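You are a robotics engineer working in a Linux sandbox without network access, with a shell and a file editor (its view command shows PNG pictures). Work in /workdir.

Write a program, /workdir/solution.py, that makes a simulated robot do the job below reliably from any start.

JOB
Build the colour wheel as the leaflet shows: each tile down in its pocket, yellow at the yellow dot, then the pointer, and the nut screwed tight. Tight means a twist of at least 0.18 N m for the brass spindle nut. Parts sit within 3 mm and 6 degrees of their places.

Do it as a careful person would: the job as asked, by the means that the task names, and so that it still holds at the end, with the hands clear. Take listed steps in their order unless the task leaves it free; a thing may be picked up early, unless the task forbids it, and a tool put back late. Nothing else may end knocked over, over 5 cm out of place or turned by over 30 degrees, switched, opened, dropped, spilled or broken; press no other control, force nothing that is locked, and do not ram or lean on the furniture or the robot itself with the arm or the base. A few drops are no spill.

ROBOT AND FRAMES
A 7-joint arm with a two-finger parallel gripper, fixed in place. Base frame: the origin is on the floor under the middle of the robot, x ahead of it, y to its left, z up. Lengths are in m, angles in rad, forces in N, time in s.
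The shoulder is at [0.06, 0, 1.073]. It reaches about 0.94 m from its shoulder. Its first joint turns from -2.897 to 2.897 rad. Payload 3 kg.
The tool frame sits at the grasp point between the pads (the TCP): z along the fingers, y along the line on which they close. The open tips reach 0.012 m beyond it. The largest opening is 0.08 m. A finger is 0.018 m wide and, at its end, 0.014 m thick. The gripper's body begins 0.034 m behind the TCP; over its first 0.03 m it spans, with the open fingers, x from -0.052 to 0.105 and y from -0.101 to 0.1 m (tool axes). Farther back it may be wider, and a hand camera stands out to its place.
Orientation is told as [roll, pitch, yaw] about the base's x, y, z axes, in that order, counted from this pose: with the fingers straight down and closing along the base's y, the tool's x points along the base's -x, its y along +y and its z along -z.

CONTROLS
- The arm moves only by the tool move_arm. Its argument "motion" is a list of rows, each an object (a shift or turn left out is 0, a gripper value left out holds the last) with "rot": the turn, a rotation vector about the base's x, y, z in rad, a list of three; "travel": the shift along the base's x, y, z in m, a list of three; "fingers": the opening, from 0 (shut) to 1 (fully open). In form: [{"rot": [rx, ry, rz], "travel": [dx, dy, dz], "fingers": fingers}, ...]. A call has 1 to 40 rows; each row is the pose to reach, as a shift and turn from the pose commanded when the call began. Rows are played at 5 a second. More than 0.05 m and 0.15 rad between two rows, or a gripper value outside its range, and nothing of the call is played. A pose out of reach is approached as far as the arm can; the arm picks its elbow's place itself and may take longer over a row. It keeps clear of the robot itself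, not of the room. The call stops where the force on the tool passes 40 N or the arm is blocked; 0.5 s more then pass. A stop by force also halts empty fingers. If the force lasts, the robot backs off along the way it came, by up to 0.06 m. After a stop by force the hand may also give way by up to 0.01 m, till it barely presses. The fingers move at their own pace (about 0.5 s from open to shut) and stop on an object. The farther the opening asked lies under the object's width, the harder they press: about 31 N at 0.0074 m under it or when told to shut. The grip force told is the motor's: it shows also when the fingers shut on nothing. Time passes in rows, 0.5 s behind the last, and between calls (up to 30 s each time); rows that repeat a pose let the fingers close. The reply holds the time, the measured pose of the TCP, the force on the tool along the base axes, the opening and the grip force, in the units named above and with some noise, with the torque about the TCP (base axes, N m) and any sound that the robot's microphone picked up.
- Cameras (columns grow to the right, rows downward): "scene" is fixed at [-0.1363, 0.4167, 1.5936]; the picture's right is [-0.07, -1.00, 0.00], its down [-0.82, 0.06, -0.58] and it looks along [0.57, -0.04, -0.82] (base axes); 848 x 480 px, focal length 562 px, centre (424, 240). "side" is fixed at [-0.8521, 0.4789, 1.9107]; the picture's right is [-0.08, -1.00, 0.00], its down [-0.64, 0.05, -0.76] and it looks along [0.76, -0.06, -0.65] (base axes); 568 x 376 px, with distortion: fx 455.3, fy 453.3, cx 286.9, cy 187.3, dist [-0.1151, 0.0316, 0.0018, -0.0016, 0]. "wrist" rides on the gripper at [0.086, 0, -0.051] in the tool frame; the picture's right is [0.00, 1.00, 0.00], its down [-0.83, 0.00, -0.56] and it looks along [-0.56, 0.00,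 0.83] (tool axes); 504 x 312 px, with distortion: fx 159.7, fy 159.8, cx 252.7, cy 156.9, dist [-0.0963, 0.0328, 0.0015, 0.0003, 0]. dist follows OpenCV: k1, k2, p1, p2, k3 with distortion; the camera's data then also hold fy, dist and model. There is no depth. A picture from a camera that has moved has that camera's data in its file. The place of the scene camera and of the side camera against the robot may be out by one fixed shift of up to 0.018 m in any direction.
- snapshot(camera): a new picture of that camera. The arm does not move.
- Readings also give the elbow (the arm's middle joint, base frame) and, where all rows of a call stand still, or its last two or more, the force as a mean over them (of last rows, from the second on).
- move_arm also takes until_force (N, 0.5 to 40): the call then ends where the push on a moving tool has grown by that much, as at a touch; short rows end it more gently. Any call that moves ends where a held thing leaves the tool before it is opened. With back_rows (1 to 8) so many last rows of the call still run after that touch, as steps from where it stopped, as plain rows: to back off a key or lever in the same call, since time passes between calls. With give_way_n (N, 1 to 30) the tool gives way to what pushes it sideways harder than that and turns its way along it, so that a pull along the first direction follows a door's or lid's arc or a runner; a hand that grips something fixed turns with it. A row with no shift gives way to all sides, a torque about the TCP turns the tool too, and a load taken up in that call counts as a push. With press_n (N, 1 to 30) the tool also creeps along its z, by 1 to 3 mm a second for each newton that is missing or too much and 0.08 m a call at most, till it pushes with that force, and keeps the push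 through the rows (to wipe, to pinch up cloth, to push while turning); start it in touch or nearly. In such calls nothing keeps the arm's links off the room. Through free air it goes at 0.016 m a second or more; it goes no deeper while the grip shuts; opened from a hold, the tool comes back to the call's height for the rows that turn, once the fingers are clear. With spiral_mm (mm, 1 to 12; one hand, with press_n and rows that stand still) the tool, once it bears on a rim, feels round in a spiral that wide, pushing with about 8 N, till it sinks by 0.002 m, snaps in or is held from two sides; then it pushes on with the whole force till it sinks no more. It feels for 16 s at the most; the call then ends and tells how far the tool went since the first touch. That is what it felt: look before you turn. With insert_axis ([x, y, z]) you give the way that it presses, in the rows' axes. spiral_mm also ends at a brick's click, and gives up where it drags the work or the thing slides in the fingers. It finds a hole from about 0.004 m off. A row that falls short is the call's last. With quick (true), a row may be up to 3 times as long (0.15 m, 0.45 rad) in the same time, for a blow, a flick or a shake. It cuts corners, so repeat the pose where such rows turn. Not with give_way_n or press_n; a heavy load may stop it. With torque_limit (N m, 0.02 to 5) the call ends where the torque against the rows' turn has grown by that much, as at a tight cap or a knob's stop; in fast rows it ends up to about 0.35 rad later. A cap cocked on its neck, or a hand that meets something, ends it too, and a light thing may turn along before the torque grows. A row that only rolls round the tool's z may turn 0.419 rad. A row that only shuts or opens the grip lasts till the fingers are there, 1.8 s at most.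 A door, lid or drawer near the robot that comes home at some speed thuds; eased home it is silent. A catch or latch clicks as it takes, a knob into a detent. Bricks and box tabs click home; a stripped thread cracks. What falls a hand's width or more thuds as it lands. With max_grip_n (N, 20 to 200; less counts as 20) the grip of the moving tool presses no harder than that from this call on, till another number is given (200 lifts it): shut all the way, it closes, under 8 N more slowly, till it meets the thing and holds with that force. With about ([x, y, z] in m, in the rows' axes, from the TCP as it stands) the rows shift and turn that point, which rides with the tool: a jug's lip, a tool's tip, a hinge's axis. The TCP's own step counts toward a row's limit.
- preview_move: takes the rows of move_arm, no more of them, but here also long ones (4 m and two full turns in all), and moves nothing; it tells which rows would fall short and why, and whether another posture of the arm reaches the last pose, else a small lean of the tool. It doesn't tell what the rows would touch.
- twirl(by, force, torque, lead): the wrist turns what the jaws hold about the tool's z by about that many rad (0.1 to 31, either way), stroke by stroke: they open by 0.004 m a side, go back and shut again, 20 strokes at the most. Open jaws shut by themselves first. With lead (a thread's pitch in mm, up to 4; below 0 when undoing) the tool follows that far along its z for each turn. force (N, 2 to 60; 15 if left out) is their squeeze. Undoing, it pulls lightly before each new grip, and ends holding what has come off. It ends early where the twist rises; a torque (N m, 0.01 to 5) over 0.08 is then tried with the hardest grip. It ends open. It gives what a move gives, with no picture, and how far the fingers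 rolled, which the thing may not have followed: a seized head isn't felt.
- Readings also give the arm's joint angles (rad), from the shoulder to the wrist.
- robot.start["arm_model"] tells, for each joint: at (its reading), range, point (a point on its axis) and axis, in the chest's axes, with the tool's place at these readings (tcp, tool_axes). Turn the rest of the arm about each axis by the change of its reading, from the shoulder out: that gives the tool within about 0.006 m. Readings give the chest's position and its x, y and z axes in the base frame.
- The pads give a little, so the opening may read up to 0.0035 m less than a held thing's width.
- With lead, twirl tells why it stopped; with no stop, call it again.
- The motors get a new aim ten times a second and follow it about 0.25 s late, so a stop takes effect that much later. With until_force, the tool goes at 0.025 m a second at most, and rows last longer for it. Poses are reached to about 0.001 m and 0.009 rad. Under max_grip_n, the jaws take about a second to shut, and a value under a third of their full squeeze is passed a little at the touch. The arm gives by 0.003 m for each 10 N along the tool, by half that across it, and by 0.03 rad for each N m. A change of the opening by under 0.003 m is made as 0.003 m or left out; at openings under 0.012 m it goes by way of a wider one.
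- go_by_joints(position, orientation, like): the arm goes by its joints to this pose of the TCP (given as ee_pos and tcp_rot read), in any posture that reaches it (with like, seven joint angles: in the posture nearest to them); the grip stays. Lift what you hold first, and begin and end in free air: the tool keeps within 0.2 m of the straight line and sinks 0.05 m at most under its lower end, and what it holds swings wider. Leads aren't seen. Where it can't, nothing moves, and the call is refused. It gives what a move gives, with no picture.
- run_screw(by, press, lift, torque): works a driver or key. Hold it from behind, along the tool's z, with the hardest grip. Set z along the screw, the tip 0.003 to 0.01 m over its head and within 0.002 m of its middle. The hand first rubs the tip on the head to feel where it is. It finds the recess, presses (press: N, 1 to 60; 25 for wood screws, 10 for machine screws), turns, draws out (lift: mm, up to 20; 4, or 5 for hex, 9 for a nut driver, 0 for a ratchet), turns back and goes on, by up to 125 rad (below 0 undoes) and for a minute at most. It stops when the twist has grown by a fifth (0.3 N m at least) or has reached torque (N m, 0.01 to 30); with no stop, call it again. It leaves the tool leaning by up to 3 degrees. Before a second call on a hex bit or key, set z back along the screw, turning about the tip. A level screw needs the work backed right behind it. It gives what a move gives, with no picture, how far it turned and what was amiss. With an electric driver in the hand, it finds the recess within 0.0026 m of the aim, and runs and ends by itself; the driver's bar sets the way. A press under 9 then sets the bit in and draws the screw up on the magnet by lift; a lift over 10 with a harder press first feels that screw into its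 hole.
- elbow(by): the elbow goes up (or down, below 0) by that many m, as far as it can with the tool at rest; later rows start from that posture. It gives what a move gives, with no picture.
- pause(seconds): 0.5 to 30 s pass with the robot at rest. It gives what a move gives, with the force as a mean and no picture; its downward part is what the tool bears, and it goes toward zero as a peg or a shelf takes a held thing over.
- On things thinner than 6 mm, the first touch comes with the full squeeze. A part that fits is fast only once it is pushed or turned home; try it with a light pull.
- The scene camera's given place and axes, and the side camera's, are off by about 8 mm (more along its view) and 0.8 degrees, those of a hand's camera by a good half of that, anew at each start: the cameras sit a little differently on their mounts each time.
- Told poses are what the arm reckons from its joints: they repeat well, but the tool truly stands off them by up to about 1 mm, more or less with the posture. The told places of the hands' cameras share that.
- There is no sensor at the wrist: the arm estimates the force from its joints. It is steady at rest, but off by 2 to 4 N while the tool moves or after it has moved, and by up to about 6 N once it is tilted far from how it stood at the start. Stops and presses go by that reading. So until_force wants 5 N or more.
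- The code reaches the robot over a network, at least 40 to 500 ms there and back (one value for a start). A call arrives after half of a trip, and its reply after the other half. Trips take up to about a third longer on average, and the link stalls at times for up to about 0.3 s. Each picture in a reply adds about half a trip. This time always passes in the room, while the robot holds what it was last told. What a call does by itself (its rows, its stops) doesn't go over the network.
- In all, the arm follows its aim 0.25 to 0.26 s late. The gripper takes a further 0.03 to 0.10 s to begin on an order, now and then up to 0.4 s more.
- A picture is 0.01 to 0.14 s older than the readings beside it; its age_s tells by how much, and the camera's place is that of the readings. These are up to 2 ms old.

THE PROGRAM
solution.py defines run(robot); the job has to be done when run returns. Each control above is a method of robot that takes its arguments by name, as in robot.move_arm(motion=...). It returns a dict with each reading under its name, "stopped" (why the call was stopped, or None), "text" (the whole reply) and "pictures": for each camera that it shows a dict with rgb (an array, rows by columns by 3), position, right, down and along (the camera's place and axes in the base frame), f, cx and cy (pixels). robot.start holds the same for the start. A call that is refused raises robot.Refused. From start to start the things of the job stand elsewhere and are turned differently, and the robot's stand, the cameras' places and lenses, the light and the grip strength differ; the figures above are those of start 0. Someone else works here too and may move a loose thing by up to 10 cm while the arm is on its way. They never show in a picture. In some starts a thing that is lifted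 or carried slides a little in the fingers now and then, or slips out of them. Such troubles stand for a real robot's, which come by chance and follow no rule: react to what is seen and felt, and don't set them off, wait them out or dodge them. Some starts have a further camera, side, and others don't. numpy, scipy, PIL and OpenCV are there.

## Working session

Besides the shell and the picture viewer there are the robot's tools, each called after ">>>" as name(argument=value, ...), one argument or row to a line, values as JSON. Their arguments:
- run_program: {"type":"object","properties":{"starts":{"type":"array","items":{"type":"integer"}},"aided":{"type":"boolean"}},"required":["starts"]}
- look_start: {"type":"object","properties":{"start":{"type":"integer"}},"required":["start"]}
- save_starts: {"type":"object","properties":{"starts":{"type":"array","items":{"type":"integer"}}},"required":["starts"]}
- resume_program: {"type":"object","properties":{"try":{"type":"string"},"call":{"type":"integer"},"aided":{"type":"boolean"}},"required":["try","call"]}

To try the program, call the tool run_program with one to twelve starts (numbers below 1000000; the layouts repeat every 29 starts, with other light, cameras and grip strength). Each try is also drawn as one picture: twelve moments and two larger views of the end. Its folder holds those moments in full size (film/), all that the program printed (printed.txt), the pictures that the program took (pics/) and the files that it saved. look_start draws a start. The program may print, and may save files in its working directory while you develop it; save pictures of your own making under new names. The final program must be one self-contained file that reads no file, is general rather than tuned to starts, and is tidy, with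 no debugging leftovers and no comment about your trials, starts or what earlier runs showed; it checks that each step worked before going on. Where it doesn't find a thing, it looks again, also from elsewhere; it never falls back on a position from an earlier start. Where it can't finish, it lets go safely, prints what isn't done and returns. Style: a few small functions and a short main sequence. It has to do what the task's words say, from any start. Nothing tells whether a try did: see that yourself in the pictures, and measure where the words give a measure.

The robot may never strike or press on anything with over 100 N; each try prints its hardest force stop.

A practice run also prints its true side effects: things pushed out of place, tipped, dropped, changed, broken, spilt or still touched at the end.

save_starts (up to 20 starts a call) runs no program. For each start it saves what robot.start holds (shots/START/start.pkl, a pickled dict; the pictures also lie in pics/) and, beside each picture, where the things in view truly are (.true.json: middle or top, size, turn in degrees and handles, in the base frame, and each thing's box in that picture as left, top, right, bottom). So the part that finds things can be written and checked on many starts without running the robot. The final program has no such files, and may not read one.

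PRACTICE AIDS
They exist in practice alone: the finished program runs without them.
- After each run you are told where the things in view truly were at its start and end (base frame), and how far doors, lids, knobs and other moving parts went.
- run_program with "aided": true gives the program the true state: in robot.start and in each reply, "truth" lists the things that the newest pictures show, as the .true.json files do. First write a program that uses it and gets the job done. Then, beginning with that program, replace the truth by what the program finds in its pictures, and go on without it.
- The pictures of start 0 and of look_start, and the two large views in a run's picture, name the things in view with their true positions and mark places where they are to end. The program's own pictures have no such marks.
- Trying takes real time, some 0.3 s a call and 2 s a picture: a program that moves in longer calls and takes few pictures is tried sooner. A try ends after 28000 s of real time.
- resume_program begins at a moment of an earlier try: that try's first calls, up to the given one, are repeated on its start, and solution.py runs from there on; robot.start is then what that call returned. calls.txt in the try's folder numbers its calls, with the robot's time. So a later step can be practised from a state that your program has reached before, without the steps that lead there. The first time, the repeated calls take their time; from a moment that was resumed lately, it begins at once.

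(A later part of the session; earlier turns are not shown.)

```bash
cd /workdir; cat src/e_plan.py src/f_work.py src/z_debug.py
```

```text
# ---------------------------------------------------------------- planning

PICK_HOVER, PLACE_HOVER = 60 * MM, 40 * MM
SHIFTS = (0, -28 * MM, 28 * MM)
RELEASE_GAP = 10 * MM  # by how much the fingers open to let go


@dataclass
class Grasp:
    """How a part is taken: the tool's yaw against it, its lean about the closing line and its shift along it."""
    yaw: float
    pitch: float = 0.0
    shift: float = 0.0

    def opening(self, shape):
        return min(MAX_OPENING, shape.grip_width + 24 * MM + 1.6 * abs(self.shift))

    def tool(self, shape, shut=False):
        """The tool in the part's frame. A leaning tool holds with the corners of its tips."""
        lean = np.sin(self.pitch)
        offset = frame(10 * MM * lean, 0 if shut else self.shift, shape.grip_height + 3 * MM * abs(lean))
        return frame(yaw=self.yaw) @ offset @ frame(pitch=self.pitch) @ FINGERS_DOWN


def leeway(stance, obstacles, opening, load=None):
    """By how much the robot clears the berth of each obstacle point near it."""
    near = obstacles[np.linalg.norm(obstacles[:, :2] - stance[:2], axis=1) < 0.4]
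    return np.r_[gaps(stance, near, opening, load) - near[:, 3], 1]


def hazard(bench, obstacles, stance, opening):
    """How cramped it is to come down to a stance; infinite where it cannot be done."""
    if not reachable(stance) or lowest(stance) < bench.height + 4 * MM:
        return np.inf
    room = np.min([leeway(raised(stance, by), obstacles, opening) for by in (0, PICK_HOVER / 2, PICK_HOVER)], 0)
    if room.min() <= 0:
        return np.inf
    pins = bench.pins[np.linalg.norm(bench.pins[:, :2] - stance[:2], axis=1) < 0.25]
    others = bench.others[np.linalg.norm(bench.others[:, :2] - stance[:2], axis=1) < 0.25]
    return (0.1 * np.exp(-gaps(stance, pins, opening) / (4 * MM)).sum()
            + 0.5 * np.log1p(np.exp(-gaps(stance, others, opening) / (12 * MM)).sum())
            + 1.5 * np.log1p(np.exp(-room / (5 * MM)).sum()))


def pick_options(bench, part, pose, pitches=(0,), berth=BERTH):
    """The grasps by which a part at this pose can be picked up, each with its cost, the best first."""
    obstacles, options, flats = bench.obstacles(part, berth), [], part.shape.flats
    count = 72 if any(pitches) else flats or 36
    for grasp in itertools.starmap(Grasp, itertools.product(np.arange(count) * 2 * np.pi / count, pitches, SHIFTS)):
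        stance = stance_of(pose @ grasp.tool(part.shape))
        cost = hazard(bench, obstacles, stance, grasp.opening(part.shape))
        if np.isfinite(cost):
            cost += 3 * np.exp(-links(tool_pose(stance))[2] / (10 * MM))
            cost += max(2 * grasp.pitch, -5 * grasp.pitch) + 100 * abs(grasp.shift)  # the camera sees best from above
            cost += 4 * np.sin(flats * grasp.yaw / 2) ** 2
            cost += sum(1.5 * np.exp(-(wrap(grasp.yaw - yaw) / 0.4) ** 2) for yaw in part.tried)
            options.append((cost, grasp))
    return sorted(options, key=lambda option: option[0])


def direct_grasp(bench, part, pose):
    """The best upright grasp that takes a part from this pose to its seat, or None."""
    obstacles, best = bench.obstacles(part), (np.inf, None)
    for cost, grasp in pick_options(bench, part, pose):
        if cost < best[0]:
            start, end = (stance_of(p @ grasp.tool(part.shape, True)) for p in (pose, bench.tray @ part.seat))
            cost += hazard(bench, obstacles, end, part.shape.grip_width + RELEASE_GAP) + 0.3 * abs(end[5] - start[5])
            cost += 0.3 * abs(end[5] - bearing(end) - np.mean(WIND_RANGE))
            best = min(best, (cost, grasp), key=lambda option: option[0])
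    return best[1]


def any_grasp(bench, part):
    """The best grasp that only has to fetch a part from where it lies."""
    pitches = np.arange(-35, 51, 5) * DEG
    for limits in ((), (pitches,), (pitches, -4 * MM)):
        if options := pick_options(bench, part, part.pose, *limits):
            return options[0][1]
    raise Trouble(f"the {part.name} is out of reach")


def fits_to_seat(bench):
    """Whether the held part can be seated as it is held."""
    part = bench.held
    stance = stance_of(bench.tray @ part.seat @ inverse(bench.grip))
    return (bench.grip_is_sure and abs(stance[3:5]).max() < 5 * DEG and reachable(stance)
            and leeway(stance, bench.obstacles(), part.shape.grip_width + RELEASE_GAP).min() > -1.5 * MM)


def bench_spots(bench, spacing):
    """A grid of places on the bench, among the parts."""
    grid = square_grid(bench.under(bench.tray), 0.6, spacing).reshape(-1, 3)
    return grid[Delaunay(bench.area).find_simplex(grid[:, :2]) >= 0]


def free_spot(bench, part, grip, tool):
    """A pose on the bench where a part held in this grip can be put down, and from which it can be seated."""
    obstacles, size = bench.obstacles(part), np.hypot(*part.shape.corners()[:, :2].T).max()
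    spots = bench_spots(bench, 20 * MM)
    spots = spots[cKDTree(np.r_[obstacles[:, :2], bench.others[:, :2]]).query(spots[:, :2])[0] > size + 12 * MM]
    spots = [s for s in spots if np.linalg.norm(s - bench.tray[:3, 3]) > TRAY_RADIUS and radius(s) < 0.77]
    for turn in (0, 0.4, -0.4, 0.8, -0.8, 1.6, -1.6):
        for spot in sorted(spots, key=lambda s: np.linalg.norm(s - tool[:3, 3]))[:40]:
            pose = frame(*spot, yaw=heading(tool @ grip) + bearing(spot) - bearing(tool[:, 3]) + turn)
            stance = stance_of(pose @ inverse(grip))
            if hazard(bench, obstacles, stance, part.shape.grip_width + RELEASE_GAP) < 4 and direct_grasp(bench, part, pose):
                return pose
    raise Trouble(f"there is no free spot for the {part.name}")


def routes(bench, start, goal):
    """Ways between two stances, the low and short ones first. Those with a stop turn the hand there."""
    stops = [] if bench.tray is None else sorted(
        bench_spots(bench, 50 * MM)[:, :2], key=lambda s: np.linalg.norm(s - start[:2]) + np.linalg.norm(s - goal[:2]))
    for z in sorted({max(start[2], goal[2], bench.height + h) for h in (0.088, 0.13, 0.2, SURVEY_HEIGHT)}):
        up, over = raised(start, z - start[2]), raised(goal, z - goal[2])
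        yield [start, up, over, goal]
        for stop in stops:
            yield [start, up, np.r_[stop, up[2:]], np.r_[stop, over[2:]], over, goal]


def travel(arm, bench, goal, opening=None):
    """Brings the tool to a stance by a way that is clear. Only near its ends may the way be cramped."""
    pins = [np.c_[bench.pins - drop * UP, np.full(len(bench.pins), 1 * MM)] for drop in (0, 15 * MM, 30 * MM)]
    obstacles, width = np.vstack([bench.obstacles(), *pins]), max(arm.opening, opening or 0)
    load = bench.held and (bench.held.shape, bench.grip)
    ends = [(s[:2], leeway(s, obstacles, width, load).min() - 1 * MM) for s in (arm.aim, goal)]

    def is_clear(stance, widening):
        needed = min(7 * MM, *(room + widening * np.linalg.norm(stance[:2] - end) for end, room in ends))
        return links(tool_pose(stance))[2] > 0 and leeway(stance, obstacles, width, load).min() > needed

    for widening, route in itertools.product((0.2, 0.02), routes(bench, arm.aim, goal)):
        stops = [s for s, later in zip(route[1:], route[2:])
                 if min(abs(s - later).max(), abs(s - arm.aim).max()) > 4 * MM] + [goal]
        stances = np.vstack([between(a, b, 12 * MM) for a, b in zip([arm.aim] + stops, stops)])
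        if all(is_clear(stance, widening) for stance in [*stances[::5], *stances]):
            for stance in stops:
                arm.go(stance, opening)
            return
    raise Trouble("there is no clear way for the arm")


# ---------------------------------------------------------------- handling the parts

IN_HAND = [1.5 * MM, 0.6 * MM, 1.5 * MM, 0.001, 0.02, 0.08]  # the slack of a held part, in the tool frame
SEATED = [0.6 * MM, 0.6 * MM, 2 * MM, 0.04, 0.04, 0.03]
NUT_TORQUE, TIGHT = 0.31, 0.25  # N m: the twist that is aimed at, and the least reading that counts as tight
MAX_ATTEMPTS = 16


def is_home(bench, part, pose):
    miss, corners = inverse(bench.tray @ part.seat) @ pose, part.shape.corners()
    turn = wrap(heading(miss), 2 * np.pi / part.shape.symmetry)
    return (np.linalg.norm(miss[:3, 3]) < 2.3 * MM and (apply(miss, corners) - corners)[:, 2].max() < 3 * MM
            and (abs(turn) < 4 * DEG or part.shape.kind == "nut"))


def seen_home(bench, part, views):
    """Whether the pictures show a part down in its seat."""
    seat = bench.tray @ part.seat
    blockers = bench.blockers(seat, part) + [(TRAY_BODY, bench.tray)]
    pose, agreement = fit(part.shape, seat, views, SEATED, blockers=blockers)
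    return (agreement > 0.6 and is_home(bench, part, pose)
            and (part.shape.kind not in POCKETS or colour_error(part, top_colour(views, part.shape, pose)) < 1))


def search(arm, bench, part):
    """Looks for a lost part: closely round its last place, then over the whole bench."""
    if part.pose is not None:
        views = look_around(arm, bench, part.pose[:, 3])
        if distance(part.pose, bench.tray) < TRAY_RADIUS:
            track_tray(bench, views)
            if part.shape.kind != "nut" and seen_home(bench, part, views):
                return bench.seat(part)
        identify(bench, [views], part.pose, 0.14)
        if part.lost and (pose := find_askew(bench, part, views)) is not None:
            part.pose, part.lost = pose, False
    if part.lost:
        aside = (part.attempts % 3 - 1) * 0.15 * unit(np.cross(UP, bench.tray[:3, 3] - SHOULDER))
        take_stock(bench, survey(arm, bench, bench.tray[:3, 3] + aside))
    if part.lost:
        raise Trouble(f"the {part.name} was not found")


def confirm_place(arm, bench, part):
    """Measures the part under the hand again, since someone may have moved it."""
    expected, view = part.pose, arm.look()
    pose, agreement = refit(part.shape, expected, [view], LYING)
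    part.lost = agreement < 0.75
    if part.lost:
        identify(bench, [[view]], expected, 0.14)
    if part.lost and agreement < 0.5:
        raise Trouble(f"the {part.name} is no longer where it was")
    if part.pose is expected:
        part.pose, part.lost = pose, False
    turn = wrap(heading(part.pose) - heading(expected), 2 * np.pi / part.shape.symmetry)
    part.pose = part.pose @ frame(yaw=heading(expected) + turn - heading(part.pose))
    if distance(part.pose, expected) > 5 * MM or abs(turn) > 10 * DEG and part.shape.kind != "nut":
        raise Trouble(f"the {part.name} has moved")


def pick(arm, bench, part, grasp):
    shape = part.shape
    travel(arm, bench, raised(stance_of(part.pose @ grasp.tool(shape)), PICK_HOVER), grasp.opening(shape))
    if bench.lies_flat(part):
        confirm_place(arm, bench, part)
    part.lost = True
    part.tried.append(grasp.yaw)
    for height in (30 * MM, 0):
        stance = stance_of(part.pose @ frame(z=height) @ grasp.tool(shape), arm.aim[5])
        arm.move(stance, until_force=TOUCH)
        if not arm.arrived(stance):
            raise Trouble(f"the hand met something on its way down to the {part.name}")
    arm.grip(0)
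    if not -2 * MM < arm.opening - shape.grip_width < 6 * MM:
        raise Trouble(f"the fingers shut to {arm.opening / MM:.1f} mm, which is not the {part.name}")
    bench.held, bench.grip, part.lost = part, inverse(arm.tool) @ part.pose, False
    bench.grip[1, 3] = bench.jaws_middle
    bench.grip_is_sure = bench.lies_flat(part) and grasp.pitch == 0 and arm.opening < shape.grip_width + 1.2 * MM
    arm.go(raised(arm.aim, PICK_HOVER), step=0.02)


def measure_grip(arm, bench, view):
    """Measures how the held part sits in the fingers, since it may have slid."""
    pose, agreement = refit(bench.held.shape, arm.tool @ bench.grip, [view], IN_HAND,
                            blockers=[(TRAY_BODY, bench.tray)], pivot=arm.tool)
    if agreement < 0.5:
        bench.grip_is_sure = False
        return
    bench.grip = inverse(arm.tool) @ pose
    if bench.grip_is_sure:
        bench.jaws_middle += 0.3 * (bench.grip[1, 3] - bench.jaws_middle)


def let_go(arm, bench):
    part, bench.held = bench.held, None
    part.pose, part.lost = arm.tool @ bench.grip, True
    arm.grip(arm.opening + RELEASE_GAP)
    arm.go(raised(arm.aim, PLACE_HOVER), step=0.02)


def put_down(arm, bench):
    """Lays the held part on a free spot of the bench, from where it can be taken afresh."""
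    part = bench.held
    pose = free_spot(bench, part, bench.grip, arm.tool)
    stance = stance_of(pose @ inverse(bench.grip))
    travel(arm, bench, raised(stance, PICK_HOVER))
    arm.go(raised(stance, 35 * MM), step=0.02)
    arm.move(raised(stance, -3 * MM), step=3 * MM, until_force=TOUCH)
    if arm.stance[2] > stance[2] + 10 * MM:
        bench.others = np.r_[bench.others, [pose[:3, 3]]]
        raise Trouble(f"the spot for the {part.name} is not free")
    let_go(arm, bench)
    part.pose, part.lost = pose, False


def bring_to_seat(arm, bench):
    """Holds the part over its seat and returns the stance at which it would be home."""
    part = bench.held
    travel(arm, bench, raised(stance_of(bench.tray @ part.seat @ inverse(bench.grip)), PLACE_HOVER))
    view = arm.look()
    measure_grip(arm, bench, view)
    track_tray(bench, [view], [(part.shape, arm.tool @ bench.grip)])
    if not fits_to_seat(bench):
        raise Trouble(f"the {part.name} has shifted in the fingers")
    stance = stance_of(bench.tray @ part.seat @ inverse(bench.grip), arm.aim[5])
    arm.go(raised(stance, PLACE_HOVER - 3 * MM))
    return stance


def ease_in(arm, stance, mouth):
    """Lowers the held part into a fit that begins `mouth` above the stance, feeling for it where it catches."""
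    arm.go(raised(stance, mouth + 4 * MM), step=0.02)
    stages = [(height, 1.2 * MM) for height in np.arange(mouth - 3 * MM, 1 * MM, -4 * MM)] + [(-1 * MM, 3.5 * MM)]
    for height, allowed in stages:
        arm.move(raised(stance, height), step=2 * MM)
        if arm.stance[2] - arm.aim[2] > allowed:
            arm.play([arm.aim] * 5, press_n=8, spiral_mm=3)
            return


def insert(arm, bench):
    """Sets the held tile into its pocket, or the pointer onto the spindle."""
    part = bench.held
    mouth = TRAY_TOP - POCKET_FLOOR if part.shape.kind in POCKETS else SPINDLE_TOP - SPINDLE_SHOULDER
    ease_in(arm, bring_to_seat(arm, bench), mouth)
    let_go(arm, bench)
    views = [arm.look()]
    track_tray(bench, views)
    if not seen_home(bench, part, views):
        raise Trouble(f"the {part.name} does not seem to sit right")
    bench.seat(part)


def twist(arm):
    """Takes hold of the nut, tries to turn it on and returns the torque with which it resists."""
    loose = arm.opening
    arm.grip(0)
    before = arm.reading["torque"][2]
    stopped = arm.play(arm.aim - np.outer(np.arange(1, 21), 0.01 * np.eye(6)[5]), torque_limit=NUT_TORQUE)
    torque = NUT_TORQUE if stopped and "torque" in stopped else arm.reading["torque"][2] - before
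    arm.grip(loose)
    return torque


def unscrew(arm, bench, nut, stance):
    """Takes a nut that has not gone home off the spindle again."""
    travel(arm, bench, raised(stance, PLACE_HOVER), nut.shape.grip_width + 16 * MM)
    arm.move(stance, until_force=TOUCH)
    if any(arm.twirl(-25) for _ in range(4)) and abs(arm.opening - nut.shape.grip_width) < 3 * MM:
        bench.held, bench.grip_is_sure, nut.lost = nut, False, False


def screw_on(arm, bench):
    """Sets the held nut on the spindle and turns it till it is tight."""
    nut, stance = bench.held, bring_to_seat(arm, bench)
    ease_in(arm, raised(stance, THREAD_LENGTH), SPINDLE_TOP - nut.seat[2, 3] - THREAD_LENGTH)
    for _ in range(6):
        arm.twirl(25, torque=NUT_TORQUE)
        arm.move(raised(arm.aim, min(0, stance[2] + 3 * MM - arm.aim[2])), until_force=TOUCH)
        if tight := twist(arm) > TIGHT:
            break
    stance = arm.aim
    let_go(arm, bench)
    views = look_around(arm, bench, bench.tray[:, 3])
    track_tray(bench, views)
    if not (tight and seen_home(bench, nut, views)):
        unscrew(arm, bench, nut, stance)
        raise Trouble("the nut has not gone home")
    bench.seat(nut)


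def advance(arm, bench, part):
    """Takes a part one stage further toward its seat, from wherever it is."""
    if part.lost:
        return search(arm, bench, part)
    if bench.held is None:
        grasp = bench.lies_flat(part) and direct_grasp(bench, part, part.pose)
        pick(arm, bench, part, grasp or any_grasp(bench, part))
    if not fits_to_seat(bench):
        put_down(arm, bench)
    elif part.shape.kind == "nut":
        screw_on(arm, bench)
    else:
        insert(arm, bench)


def recover(arm, bench):
    """Gets the hand clear after a stage that failed."""
    if bench.held is not None and arm.opening < bench.held.shape.grip_width - 3 * MM:
        bench.held.pose, bench.held.lost, bench.held = bench.under(arm.tool @ bench.grip), True, None
    if arm.aim[2] < bench.height + 0.12:
        if bench.held is None and arm.reading["finger_force"] > 5:
            arm.grip(arm.opening + RELEASE_GAP)
        arm.move(raised(arm.aim, bench.height + 0.125 - arm.aim[2]), step=0.02)


def next_part(bench):
    """The handiest part of the first step that is not finished, or None."""
    left = [p for p in bench.parts if not p.seated]
    return min(left, default=None, key=lambda p: (p is not bench.held, p.step, p.pose is None,
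                                                  not p.lost, p.attempts // 4, p.pose is None or radius(p.pose[:, 3])))


def inspect(arm, bench):
    """Looks the wheel over and marks what is not home after all."""
    views = look_around(arm, bench, bench.tray[:, 3])
    track_tray(bench, views)
    for part in bench.parts:
        if part.seated and not seen_home(bench, part, views):
            print(f"the {part.name} does not seem to sit right")
            part.seated, part.lost = False, True


def build(arm, bench, last_step):
    """Seats the parts up to a step of the leaflet."""
    while (part := next_part(bench)) and part.step <= last_step:
        if part.attempts >= MAX_ATTEMPTS:
            raise Trouble(f"the {part.name} could not be put in its place")
        part.attempts += 1
        try:
            advance(arm, bench, part)
        except Trouble as trouble:
            print(f"{trouble}; trying again")
            recover(arm, bench)


def withdraw(arm, bench):
    """Lays down what is still held and takes the hand clear."""
    try:
        if bench.held is not None:
            put_down(arm, bench)
        arm.go(raised(arm.aim, max(0, bench.height + 0.2 - arm.aim[2])))
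    except Trouble as trouble:
        print(trouble)


def run(robot):
    arm, bench = Arm(robot), Bench()
    try:
        explore(arm, bench)
        build(arm, bench, LAST_TILES)
        inspect(arm, bench)
        build(arm, bench, LAST_STEP)
    except Trouble as trouble:
        print(f"Stopping: {trouble}")
    withdraw(arm, bench)
    left = [part.name for part in bench.parts if not part.seated]
    print("Not done: " + ", ".join(left) if left else "The colour wheel is built and the nut is tight.")


# ---- development instrumentation
import time as _time, pickle as _pickle, traceback as _tb
_log = None
_state = {}
def note(text):
    global _log
    if _log is None: _log = open("log.txt", "w")
    print(text, file=_log, flush=True)
def show(pose):
    return f"{(pose[:3, 3] * 1000).round(1).tolist()} {np.degrees(Rotation.from_matrix(pose[:3, :3]).as_euler('xyz')).round(1).tolist()}"
def _wrap(name, after):
    f = globals()[name]
    def g(*a, **k):
        t = _time.process_time(); r = f(*a, **k); after(r, _time.process_time() - t, *a, **k); return r
    globals()[name] = g
_run = run
class _Spy:
    def __init__(self, robot): self._r, self.n = robot, 0
    def __getattr__(self, name):
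        f = getattr(self._r, name)
        if not callable(f) or isinstance(f, type): return f
        def g(**k):
            self.n += 1; r = f(**k)
            extra = {a: b for a, b in r.items() if a not in ('stopped','text','time','ee_pos','tcp_rot','force','torque','width','finger_force','joint angles','elbow','chest position','chest axes','pictures','mean force','taken') and not a.startswith('joints allow')}
            if 'spiral_mm' in k: note(f"SPIRAL {r['stopped']}")
            if name == 'snapshot': note(f"#{self.n} snap {k['camera']}")
            else: note(f"#{self.n} {name} {len(k.get('motion', []))} {({a: b for a, b in k.items() if a != 'motion'}) or ''} t={r['time']} p={r['ee_pos']} r={r['tcp_rot']} F={r['force']} Tz={r['torque'][2]} w={r['width']} q={np.round(r['joint angles'], 2).tolist()} {'STOP ' + r['stopped'] if r['stopped'] else ''} {extra or ''}")
            return r
        return g
def run(robot):
    t = _time.time(); spy = _Spy(robot); last = {}
    def fitted(r, dt, shape, pose, views, *a, **k):
        last['fit'] = r
        if len(views) < 5 and not last.get('quiet'): note(f"  fit {shape.kind} ag={r[1]:.2f} d={show(inverse(pose) @ r[0])}")
    _wrap("fit", fitted)
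    _wrap("refit", lambda r, dt, *a, **k: last.update(fit=r))
    _wrap("direct_grasp", lambda r, dt, bench, part, pose: note(f"PLAN {part.name} {show(pose)} {r and (round(r.yaw / DEG), r.shift)} {dt:.1f}s"))
    _wrap("any_grasp", lambda r, dt, bench, part: note(f"FETCH {part.name} r={radius(part.pose[:, 3]):.3f} {round(r.yaw / DEG), round(r.pitch / DEG), r.shift} {dt:.1f}s"))
    _wrap("free_spot", lambda r, dt, *a: note(f"SPOT {show(r)} {dt:.1f}s"))
    def quiet(name):
        f = globals()[name]
        def g(*a, **k):
            last['quiet'] = True
            try: return f(*a, **k)
            finally: last['quiet'] = False
        globals()[name] = g
    quiet("sightings"); quiet("find_askew")
    _wrap("sightings", lambda r, dt, bench, shape, *a: r and note(f"  seen {shape.kind} {dt:.1f}s " + "; ".join(f"{(s.pose[:2, 3] * 1000).round().astype(int).tolist()} q={s.quality:.2f} h{s.colour[0]:.0f} s{s.colour[1]:.2f}" for s in r)))
    _wrap("find_askew", lambda r, dt, bench, part, views: note(f"ASKEW {part.name} {None if r is None else show(inverse(bench.tray) @ r)} {dt:.0f}s"))
    _wrap("seen_home", lambda r, dt, bench, part, views: note(f"HOME? {part.name} {'Y' if r else 'N'} {last['fit'][1]:.2f} {show(inverse(bench.tray @ part.seat) @ last['fit'][0])}"))
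    _grip = measure_grip
    def grip(arm, bench, view):
        before = bench.grip; _grip(arm, bench, view); note(f"GRIP {bench.held.name} {last['fit'][1]:.2f} {show(bench.grip @ inverse(before))}")
    globals()['measure_grip'] = grip
    _wrap("travel", lambda r, dt, *a: dt > 2 and note(f"SLOWROUTE {dt:.0f}s"))
    _wrap("twist", lambda r, dt, arm: note(f"NUT twist {r:.2f} z={arm.stance[2]:.4f}"))
    def saved(r, dt, arm, bench, *a):
        note(f"EXPLORED tray {show(bench.tray)} mount {show(arm.mount)} missing {[p.name for p in bench.parts if p.lost]} {dt:.1f}s")
        _pickle.dump((bench.tray, arm.mount, bench.others, {p.name: p.pose for p in bench.parts}), open("bench.pkl", "wb"))
    _wrap("explore", saved)
    _wrap("pick", lambda r, dt, arm, bench, part, grasp: note(f"PICKED {part.name} {np.degrees([grasp.yaw, grasp.pitch]).round().tolist()} {grasp.shift} w={arm.opening}"))
    _init = Trouble.__init__
    def init(self, text): _init(self, text); note(f"TROUBLE {text}")
    Trouble.__init__ = init
    if 'inject' in globals(): inject(spy)
    try: _run(spy)
    finally: note(f"END real {_time.time() - t:.0f}s cpu {_time.process_time():.0f}s")
```

```bash
cd /workdir; grep -h -B0 "STOP" runs/01[4-9]_*/log.txt | sed -e 's/.*STOP //' | cut -c1-90 | sed -e 's/[0-9.]\+/N/g' | sort | uniq -c | sort -rn | head -20; for r in runs/01[4-9]_*; do grep -h TROUBLE $r/log.txt | head -3 | sed -e "s|^|$(basename $r) |" | cut -c1-170; done; cat dev.py | head -70
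```

```text
    279 --
    184 stopped in row N: it sank and bears again, or is held from two sides; the commanded pose i
     26 the twist at the wrist rose to the torque asked for {'fingers rolled': N, 'strokes': N
     23 stopped in row N: the torque grew by the amount asked; the commanded pose is now the measu
     22 stopped in row N: the force on the tool changed by as much as was asked; the commanded po
      9 stopped in row N: the held thing left the tool; the commanded pose is now the measured one
      8 stopped in row N: the force on the tool changed by as much as was asked; the commanded pos
      5 the twist at the wrist rose to the torque asked for {'fingers rolled': N, 'strokes': N}
      2 stopped in row N: the torque grew by the amount asked; the commanded pose is now the meas
      1 stopped in row N: the held thing left the tool; the commanded pose is now the measured on
015_start2 TROUBLE the red ring tile is no longer where it was
015_start2 TROUBLE the pointer is no longer where it was
015_start2 TROUBLE the pointer is no longer where it was
015_start3 TROUBLE the red ring tile is no longer where it was
015_start3 TROUBLE the amber ring tile does not seem to sit right
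015_start3 TROUBLE the hand met something on its way down to the pointer
015_start4 TROUBLE the arm did not get there (stopped in row 1: the held thing left the tool; the commanded pose is now the measured one)
015_start4 TROUBLE the red ring tile is no longer where it was
015_start4 TROUBLE the teal ring tile has shifted in the fingers
015_start5 TROUBLE the arm did not get there (stopped in row 2: the held thing left the tool; the commanded pose is now the measured one)
015_start5 TROUBLE the yellow ring tile does not seem to sit right
015_start5 TROUBLE the red ring tile is no longer where it was
015_start6 TROUBLE the violet triangle tile does not seem to sit right
015_start6 TROUBLE the pointer is no longer where it was
015_start6 TROUBLE the pointer is no longer where it was
015_start8 TROUBLE the yellow kite tile is no longer where it was
015_start8 TROUBLE the yellow kite tile is no longer where it was
015_start8 TROUBLE the arm did not get there (stopped in row 14: the held thing left the tool; the commanded pose is now the measured one)
016_start0 TROUBLE the tray could not be measured
016_start0 TROUBLE the tray could not be measured
016_start0 TROUBLE the tray could not be measured
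016_start2 TROUBLE the yellow kite tile has moved
016_start2 TROUBLE the yellow kite tile has moved
016_start2 TROUBLE the orange triangle tile is no longer where it was
016_start26 TROUBLE the green triangle tile has shifted in the fingers
016_start26 TROUBLE the green triangle tile has moved
016_start26 TROUBLE the green triangle tile has shifted in the fingers
016_start3 TROUBLE the pointer is no longer where it was
016_start3 TROUBLE the pointer is no longer where it was
016_start3 TROUBLE the pointer is no longer where it was
016_start4 TROUBLE the fingers shut to 0.0 mm, which is not the yellow kite tile
016_start4 TROUBLE the arm did not get there (stopped in row 1: the held thing left the tool; the commanded pose is now the measured one)
016_start6 TROUBLE the magenta ring tile does not seem to sit right
016_start7 TROUBLE the violet triangle tile has moved
016_start8 TROUBLE the violet triangle tile has moved
016_start8 TROUBLE the fingers shut to 0.0 mm, which is not the orange triangle tile
017_start0 TROUBLE the blue ring tile was not found
017_start0 TROUBLE the blue ring tile was not found
017_start0 TROUBLE the blue ring tile was not found
017_start1 TROUBLE the pointer does not seem to sit right
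017_start11 TROUBLE the arm did not get there (stopped in row 2: the held thing left the tool; the commanded pose is now the measured one)
018_start0 TROUBLE the indigo ring tile does not seem to sit right
018_start12 TROUBLE the fingers shut to 0.0 mm, which is not the nut
018_start13 TROUBLE the arm did not get there (stopped in row 4: the held thing left the tool; the commanded pose is now the measured one)
018_start13 TROUBLE the hand met something on its way down to the green ring tile
018_start13 TROUBLE the nut has shifted in the fingers
018_start15 TROUBLE the red kite tile has shifted in the fingers
018_start15 TROUBLE the blue ring tile is no longer where it was
018_start16 TROUBLE the arm did not get there (out of reach)
018_start16 TROUBLE the arm did not get there (out of reach)
018_start16 TROUBLE the arm did not get there (out of reach)
019_start17 TROUBLE the arm did not get there (stopped in row 5: the held thing left the tool; the commanded pose is now the measured one)
019_start17 TROUBLE the nut is no longer where it was
019_start17 TROUBLE the nut was not found
019_start18 TROUBLE the vermilion ring tile has moved
019_start19 TROUBLE the yellow kite tile has moved
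019_start20 TROUBLE the arm did not get there (stopped in row 4: the held thing left the tool; the commanded pose is now the measured one)
019_start21 TROUBLE the red kite tile has shifted in the fingers
019_start21 TROUBLE the arm did not get there (stopped in row 3: the held thing left the tool; the commanded pose is now the measured one)
019_start21 TROUBLE the arm did not get there (stopped in row 6: the held thing left the tool; the commanded pose is now the measured one)
019_start22 TROUBLE the fingers shut to 0.0 mm, which is not the violet triangle tile
019_start23 TROUBLE the indigo ring tile does not seem to sit right
import glob, json, os, pickle, time, sys
from lib import *
from PIL import Image
MOUNT = np.eye(4); MOUNT[:3, :3] = Rotation.from_matrix(np.c_[[0, 1, 0], [-0.829, 0, -0.559], [-0.559, 0, 0.829]]).as_matrix(); MOUNT[:3, 3] = 0.086, 0, -0.051
def picture(path):
    d = json.load(open(path[:-4] + '.json')); d['rgb'] = np.array(Image.open(path).convert('RGB'))
    for k in ('position', 'right', 'down', 'along'): d[k] = np.array(d[k])
    return d
def view(path, mount=np.eye(4), opening=0.08):
    v = View(picture(path), mount)
    if 'wrist' in path: v.tool = v.told @ inverse(MOUNT); v.opening = opening
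    v.path = path
    return v
def wrist(run, **k): return [view(p, **k) for p in sorted(glob.glob(f'runs/{run}/pics/*_wrist.png'))]
def sheet(ims, cols, name='v/a.png', scale=1):
    h, w = ims[0].shape[:2]; rows = -(-len(ims) // cols); S = np.zeros((rows * h, cols * w, 3), np.uint8)
    for i, im in enumerate(ims): S[i // cols * h:(i // cols + 1) * h, i % cols * w:(i % cols + 1) * w] = im
    if scale != 1: S = cv2.resize(S, None, fx=scale, fy=scale, interpolation=cv2.INTER_AREA if scale < 1 else cv2.INTER_CUBIC)
    Image.fromarray(S).save(name)
def truth(start): 
    out = {}
    for f in glob.glob(f'shots/{start % 29}/pics/*.true.json'):
        for t in json.load(open(f))['things']: out[t['name']] = t
    return out
def overlay(v, shape, pose, blockers=(), half=55, up=5, reach=1.2, centre=None, dots=True):
    c = v.project(apply(pose, np.array([0, 0, 0.012]))) if centre is None else np.array(centre, float)
    M = np.array([[up, 0, up * (half - c[0])], [0, up, up * (half - c[1])]])
    im = cv2.warpAffine(v.rgb, M, (2 * half * up, 2 * half * up), flags=cv2.INTER_CUBIC)
    if dots:
        pts, normals, edge, found = find_edges(v, shape, pose, reach, blockers)
        px = v.project(apply(pose, pts)); miss = ((px - edge) * normals).sum(1)
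        for p, m, f in zip(px, miss, found):
            q = (M @ np.r_[p, 1]).round().astype(int)
            cv2.circle(im, tuple(map(int, q)), 2, (0, 255, 0) if f and abs(m) < 0.6 else (255, 0, 0) if f else (255, 255, 255), -1)
    return im
def run_state(run):
    tray, mount, others, poses = pickle.load(open(f'runs/{run}/bench.pkl', 'rb'))
    b = Bench(); b.tray = tray; b.others = others
    for p in b.parts: p.pose = poses[p.name]
    return b, mount
def call_view(run, n, mount, opening=None):
    import re
    snaps = []; w = 0
    for l in open(f'runs/{run}/log.txt'):
        if l[0] == '#' and ' w=' in l: w = float(re.search(r' w=([-\d.e]+)', l)[1])
        if l[0] == '#' and 'snap wrist' in l: snaps.append((int(l.split()[0][1:]), w))
    files = sorted(glob.glob(f'runs/{run}/pics/*_wrist.png'), key=lambda f: int(os.path.basename(f).split('_')[0]))[1:]
    i = [s[0] for s in snaps].index(n)
    return view(files[i], mount, snaps[i][1] if opening is None else opening)
def survey_views(run, mount):
    return [view(f, mount, 0) for f in sorted(glob.glob(f'runs/{run}/pics/*_wrist.png'), key=lambda f: int(os.path.basename(f).split('_')[0]))[1:19]]
def plot_map(b, size=640):
    im=np.full((size,size,3),255,np.uint8); c=b.tray[:2,3]
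    P=lambda p:(int(size/2-(p[1]-c[1])/1.3*size),int(size/2-(p[0]-c[0])/1.3*size))
    for p in b.others[np.argsort(b.others[:,2])]:
        h=p[2]-b.height; col=cv2.applyColorMap(np.uint8([[min(255,h/0.3*255)]]),cv2.COLORMAP_JET)[0,0][::-1]
        cv2.circle(im,P(p),1,tuple(int(x) for x in (col if h>LOW_THING else (190,190,190))),-1)
    cv2.circle(im,P(c),int(TRAY_RADIUS/1.3*size),(0,0,0),1); cv2.circle(im,P(SHOULDER),6,(0,0,0),-1)
    for p in b.parts:
        if p.pose is not None:
            o=apply(p.pose,np.c_[p.shape.solids[0].outline,np.zeros(len(p.shape.solids[0].outline))])
            col=cv2.cvtColor(np.uint8([[[(p.hue or 0)/2,255,220]]]),cv2.COLOR_HSV2RGB)[0,0]
            cv2.fillConvexPoly(im,np.int32([P(q) for q in o]),tuple(int(x) for x in col))
    return im
def records(run):
    b,m=run_state(run); out=[]
    for d in pickle.load(open(f'runs/{run}/data.pkl','rb')):
        t=d['told']; v=View(dict(rgb=d['rgb'],f=d['focus'][0],fy=d['focus'][1],cx=d['centre'][0],cy=d['centre'][1],dist=d['lens'],right=t[:3,0],down=t[:3,1],along=t[:3,2],position=t[:3,3]),m,d['tool'],d['opening'])
        d['view']=v; d['p']=[p for p in b.parts if p.name==d['part']][0]; out.append(d)
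    return b,m,outgrep: runs/014_start17/log.txt: No such file or directory
```

```bash
cd /workdir; for r in runs/01[5-9]_*; do [ -f $r/log.txt ] && grep -h -B2 "left the tool" $r/log.txt | grep -v TROUBLE | grep -v "^--" | sed -E 's/ q=\[[^]]*\]//; s/ r=\[[^]]*\]//; s/ F=\[[^]]*\]//; s/; the commanded.*//' | sed -e "s|^|$(basename $r) |" | cut -c1-190; done; cat runs/019_start17/calls.txt | head -5; ls runs/019_start17 | head -20
```

```text
015_start4 #174 move_arm 4  t=266.3 p=[0.4767, 0.3172, 0.8265] w=0.0132  
015_start4 PICKED green ring tile [330.0, 0.0] 0 w=0.0132
015_start4 #175 move_arm 15  t=267.0 p=[0.4805, 0.3113, 0.8265] w=0.0 STOP stopped in row 1: the held thing left the tool
015_start5   fit tray ag=0.98 d=[0.1, -0.3, 0.1] [0.0, 0.0, -0.0]
015_start5 #91 move_arm 1  t=168.6 p=[0.5043, -0.1762, 0.8281] w=0.0126  
015_start5 #92 move_arm 2  t=169.9 p=[0.5041, -0.1761, 0.8096] w=0.0 STOP stopped in row 2: the held thing left the tool
015_start8 #132 move_arm 4  t=306.9 p=[0.632, 0.3061, 0.8283] w=0.013  
015_start8 PICKED red kite tile [30.0, 0.0] 0 w=0.013
015_start8 #133 move_arm 14  t=310.8 p=[0.4837, 0.373, 0.832] w=0.0 STOP stopped in row 14: the held thing left the tool
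016_start4 #139 move_arm 3  t=214.4 p=[0.5216, -0.4326, 0.8267] Tz=-0.05 w=0.0129  
016_start4 PICKED violet triangle tile [180.0, 0.0] 0 w=0.0129
016_start4 #140 move_arm 11  t=215.4 p=[0.5225, -0.4239, 0.8277] Tz=-0.06 w=0.0 STOP stopped in row 1: the held thing left the tool
017_start11 SPOT [770.9, 280.4, 740.5] [0.0, 0.0, 60.1] 0.2s
017_start11 #348 move_arm 3  t=587.4 p=[0.7645, 0.2826, 0.8295] Tz=0.01 w=0.0112  
017_start11 #349 move_arm 2  t=588.8 p=[0.7639, 0.2833, 0.805] Tz=-0.01 w=0.0 STOP stopped in row 2: the held thing left the tool
018_start13 #192 move_arm 1 {'until_force': 8} t=317.7 p=[0.0743, 0.6246, 0.7687] Tz=-0.07 w=0.0368  
018_start13 #193 move_arm 1  t=318.7 p=[0.0742, 0.6244, 0.7684] Tz=-0.07 w=0.0126  
018_start13 #194 move_arm 4  t=320.0 p=[0.0742, 0.6238, 0.823] Tz=-0.29 w=0.0 STOP stopped in row 4: the held thing left the tool
019_start17 PICKED nut [30.0, 0.0] 0 w=0.0286
019_start17 #379 move_arm 2  t=557.9 p=[0.4489, 0.2118, 0.8676] Tz=0.09 w=0.0286  
019_start17 #380 move_arm 5  t=559.5 p=[0.5069, 0.364, 0.8676] Tz=-0.08 w=0.0 STOP stopped in row 5: the held thing left the tool
019_start20 #279 move_arm 1 {'until_force': 8} t=439.6 p=[0.352, 0.5549, 0.7671] Tz=0.08 w=0.0354  
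019_start20 #280 move_arm 1  t=440.6 p=[0.352, 0.5549, 0.7674] Tz=0.08 w=0.0114  
019_start20 #281 move_arm 4  t=442.2 p=[0.3519, 0.5548, 0.8272] Tz=0.03 w=0.0 STOP stopped in row 4: the held thing left the tool
019_start21 #151 move_arm 1 {'until_force': 8} t=292.6 p=[0.7108, -0.3552, 0.7672] Tz=0.24 w=0.0366  
019_start21 #152 move_arm 1  t=293.9 p=[0.7109, -0.3551, 0.7667] Tz=0.24 w=0.0129  
019_start21 #153 move_arm 3  t=295.3 p=[0.7111, -0.3548, 0.8262] Tz=0.07 w=0.0 STOP stopped in row 3: the held thing left the tool
019_start21 #209 move_arm 3  t=403.8 p=[0.5859, 0.3717, 0.8279] Tz=0.01 w=0.0125  
019_start21 PICKED green ring tile [330.0, 0.0] 0 w=0.0125
019_start21 #210 move_arm 11  t=405.7 p=[0.6278, 0.2923, 0.8283] Tz=0.03 w=0.0 STOP stopped in row 6: the held thing left the tool
1 0.1 s snapshot
2 2.7 s move_arm
3 6.2 s move_arm
4 6.2 s snapshot
5 7.5 s move_arm
bench.pkl
calls.txt
film
film.png
log.txt
pics
printed.txt
solution.py
```

```bash
cd /workdir; cat mk.sh ed.py sm.sh lg.sh; grep -h ASKEW runs/01*/log.txt | head -20; cat t55.py
```

```text
cd /workdir; cat src/[a-f]_*.py > final.py; cat final.py src/z_debug.py > solution.py; cat final.py > lib.py
printf '\ndef note(t): pass\ndef show(p): return f"{(p[:3, 3] * 1000).round(1).tolist()} {np.degrees(Rotation.from_matrix(p[:3, :3]).as_euler(%s)).round(1).tolist()}"\n' "'xyz'" >> lib.py
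python3 -m pyflakes solution.py 2>/dev/null; python3 -c "import solution"
A,B,C,D,P,F,Z=['/workdir/src/'+n+'.py' for n in ('a_geometry','b_vision','c_arm','d_bench','e_plan','f_work','z_debug')]
def sub(f,a,b):
    s=open(f).read(); assert a in s,(f,a); open(f,'w').write(s.replace(a,b,1))
def redef(f,name,text):
    """replace a top-level def"""
    import re
    s=open(f).read(); m=re.search(r'^def '+name+r'\(.*?(?=^\n\n\S|\Z)',s,re.S|re.M); assert m,name
    open(f,'w').write(s[:m.start()]+text.strip('\n')+'\n'+s[m.end():])
# usage: sm.sh run : one line per pick
grep -E "^(EXPLORED|TROUBLE|END|SPIRAL|HOME|GRIP|PICKED|ASKEW|NUT|SPOT|DRAG)" runs/$1/log.txt | sed -E 's/ tile//; s/stopped in row [0-9]+: //; s/; the commanded pose.*//; s/, / /g; s/^(GRIP|HOME\?|ASKEW) [a-z]+ (kite|triangle|ring)/\1/; s/it sank and bears again or is held from two sides/ok/; s/np.float64//g' | cut -c1-110 | awk '/^PICKED|^EXPL/{printf "\n"} {printf "%s | ", $0}' | cut -c1-${2:-420}
# usage: lg.sh run from to : compact log
sed -n "/^#$2 /,/^#$3 /p" runs/$1/log.txt | sed -e 's/ q=\[[^]]*\]//' -e 's/np.float64//g' -e 's/move_arm/mv/' | cut -c1-${4:-190}
ASKEW red ring tile None
ASKEW red ring tile None
ASKEW amber ring tile [-7.2, 1.6, 6.6] [-0.4, 1.7, 0.2]
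ASKEW red ring tile None
ASKEW red kite tile [12.8, -1.7, 6.7] [-0.2, -0.3, 4.1]
ASKEW red ring tile None
ASKEW yellow kite tile [-78.3, -183.1, -17.5] [12.5, 5.8, -145.0]
ASKEW yellow kite tile None
ASKEW yellow kite tile None
ASKEW yellow kite tile None
ASKEW orange triangle tile None 24s
ASKEW amber ring tile [0.9, -93.4, 18.2] [-0.5, -2.6, -89.6] 21s
ASKEW amber ring tile [4.9, -93.3, 18.7] [-1.3, -5.1, -87.3] 23s
ASKEW amber ring tile [0.6, -90.3, 13.9] [1.3, 9.0, -89.8] 22s
ASKEW amber ring tile [4.4, -93.2, 18.5] [-2.7, -4.1, -88.1] 22s
ASKEW amber ring tile [4.4, -93.2, 18.5] [-4.6, -5.1, -88.4] 18s
ASKEW amber ring tile [4.5, -93.2, 18.8] [-2.2, -4.4, -87.8] 17s
ASKEW amber ring tile [-1.9, -93.1, 19.3] [-0.2, 4.3, -91.2] 21s
ASKEW amber ring tile [0.5, -91.0, 14.7] [1.6, 5.9, -90.0] 22s
ASKEW orange triangle tile None 27s
from dev import *
import re
for run in sys.argv[1:]:
    L=open(f'runs/{run}/log.txt').read().split('\n')
    if not any(l.startswith('HOME? nut Y') for l in L): continue
    b,m=run_state(run); b.height=b.tray[2,3]
    for p in b.parts: b.seat(p)
    ns=[int(l.split()[0][1:]) for l in L if 'snap wrist' in l][-3:]
    vs=[call_view(run,n,m) for n in ns]
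    for _ in range(2): track_tray(b,vs)
    P=b.parts[-2]; seat=b.tray@P.seat
    r=max((fit(P.shape,seat@frame(yaw=d*DEG),vs,SEATED,blockers=b.blockers(seat,P)+[(TRAY_BODY,b.tray)]) for d in range(-20,21,4)),key=lambda r:r[1])
    pre=[l for l in L if l.startswith('HOME? pointer')][-1]
    seen=[l for l in L if l.startswith('  seen ring')][0]
    hs=sorted((wrap(float(h),360),float(s)) for q,h,s in re.findall(r'q=(\S+) h(\d+) s([\d.]+)',seen) if float(q)>0.45 and -15<wrap(float(h),360)<30)
    print(run,six(inverse(seat)@r[0]).round(1),round(r[1],2),'| before',pre[14:],'|',hs,flush=True)
```

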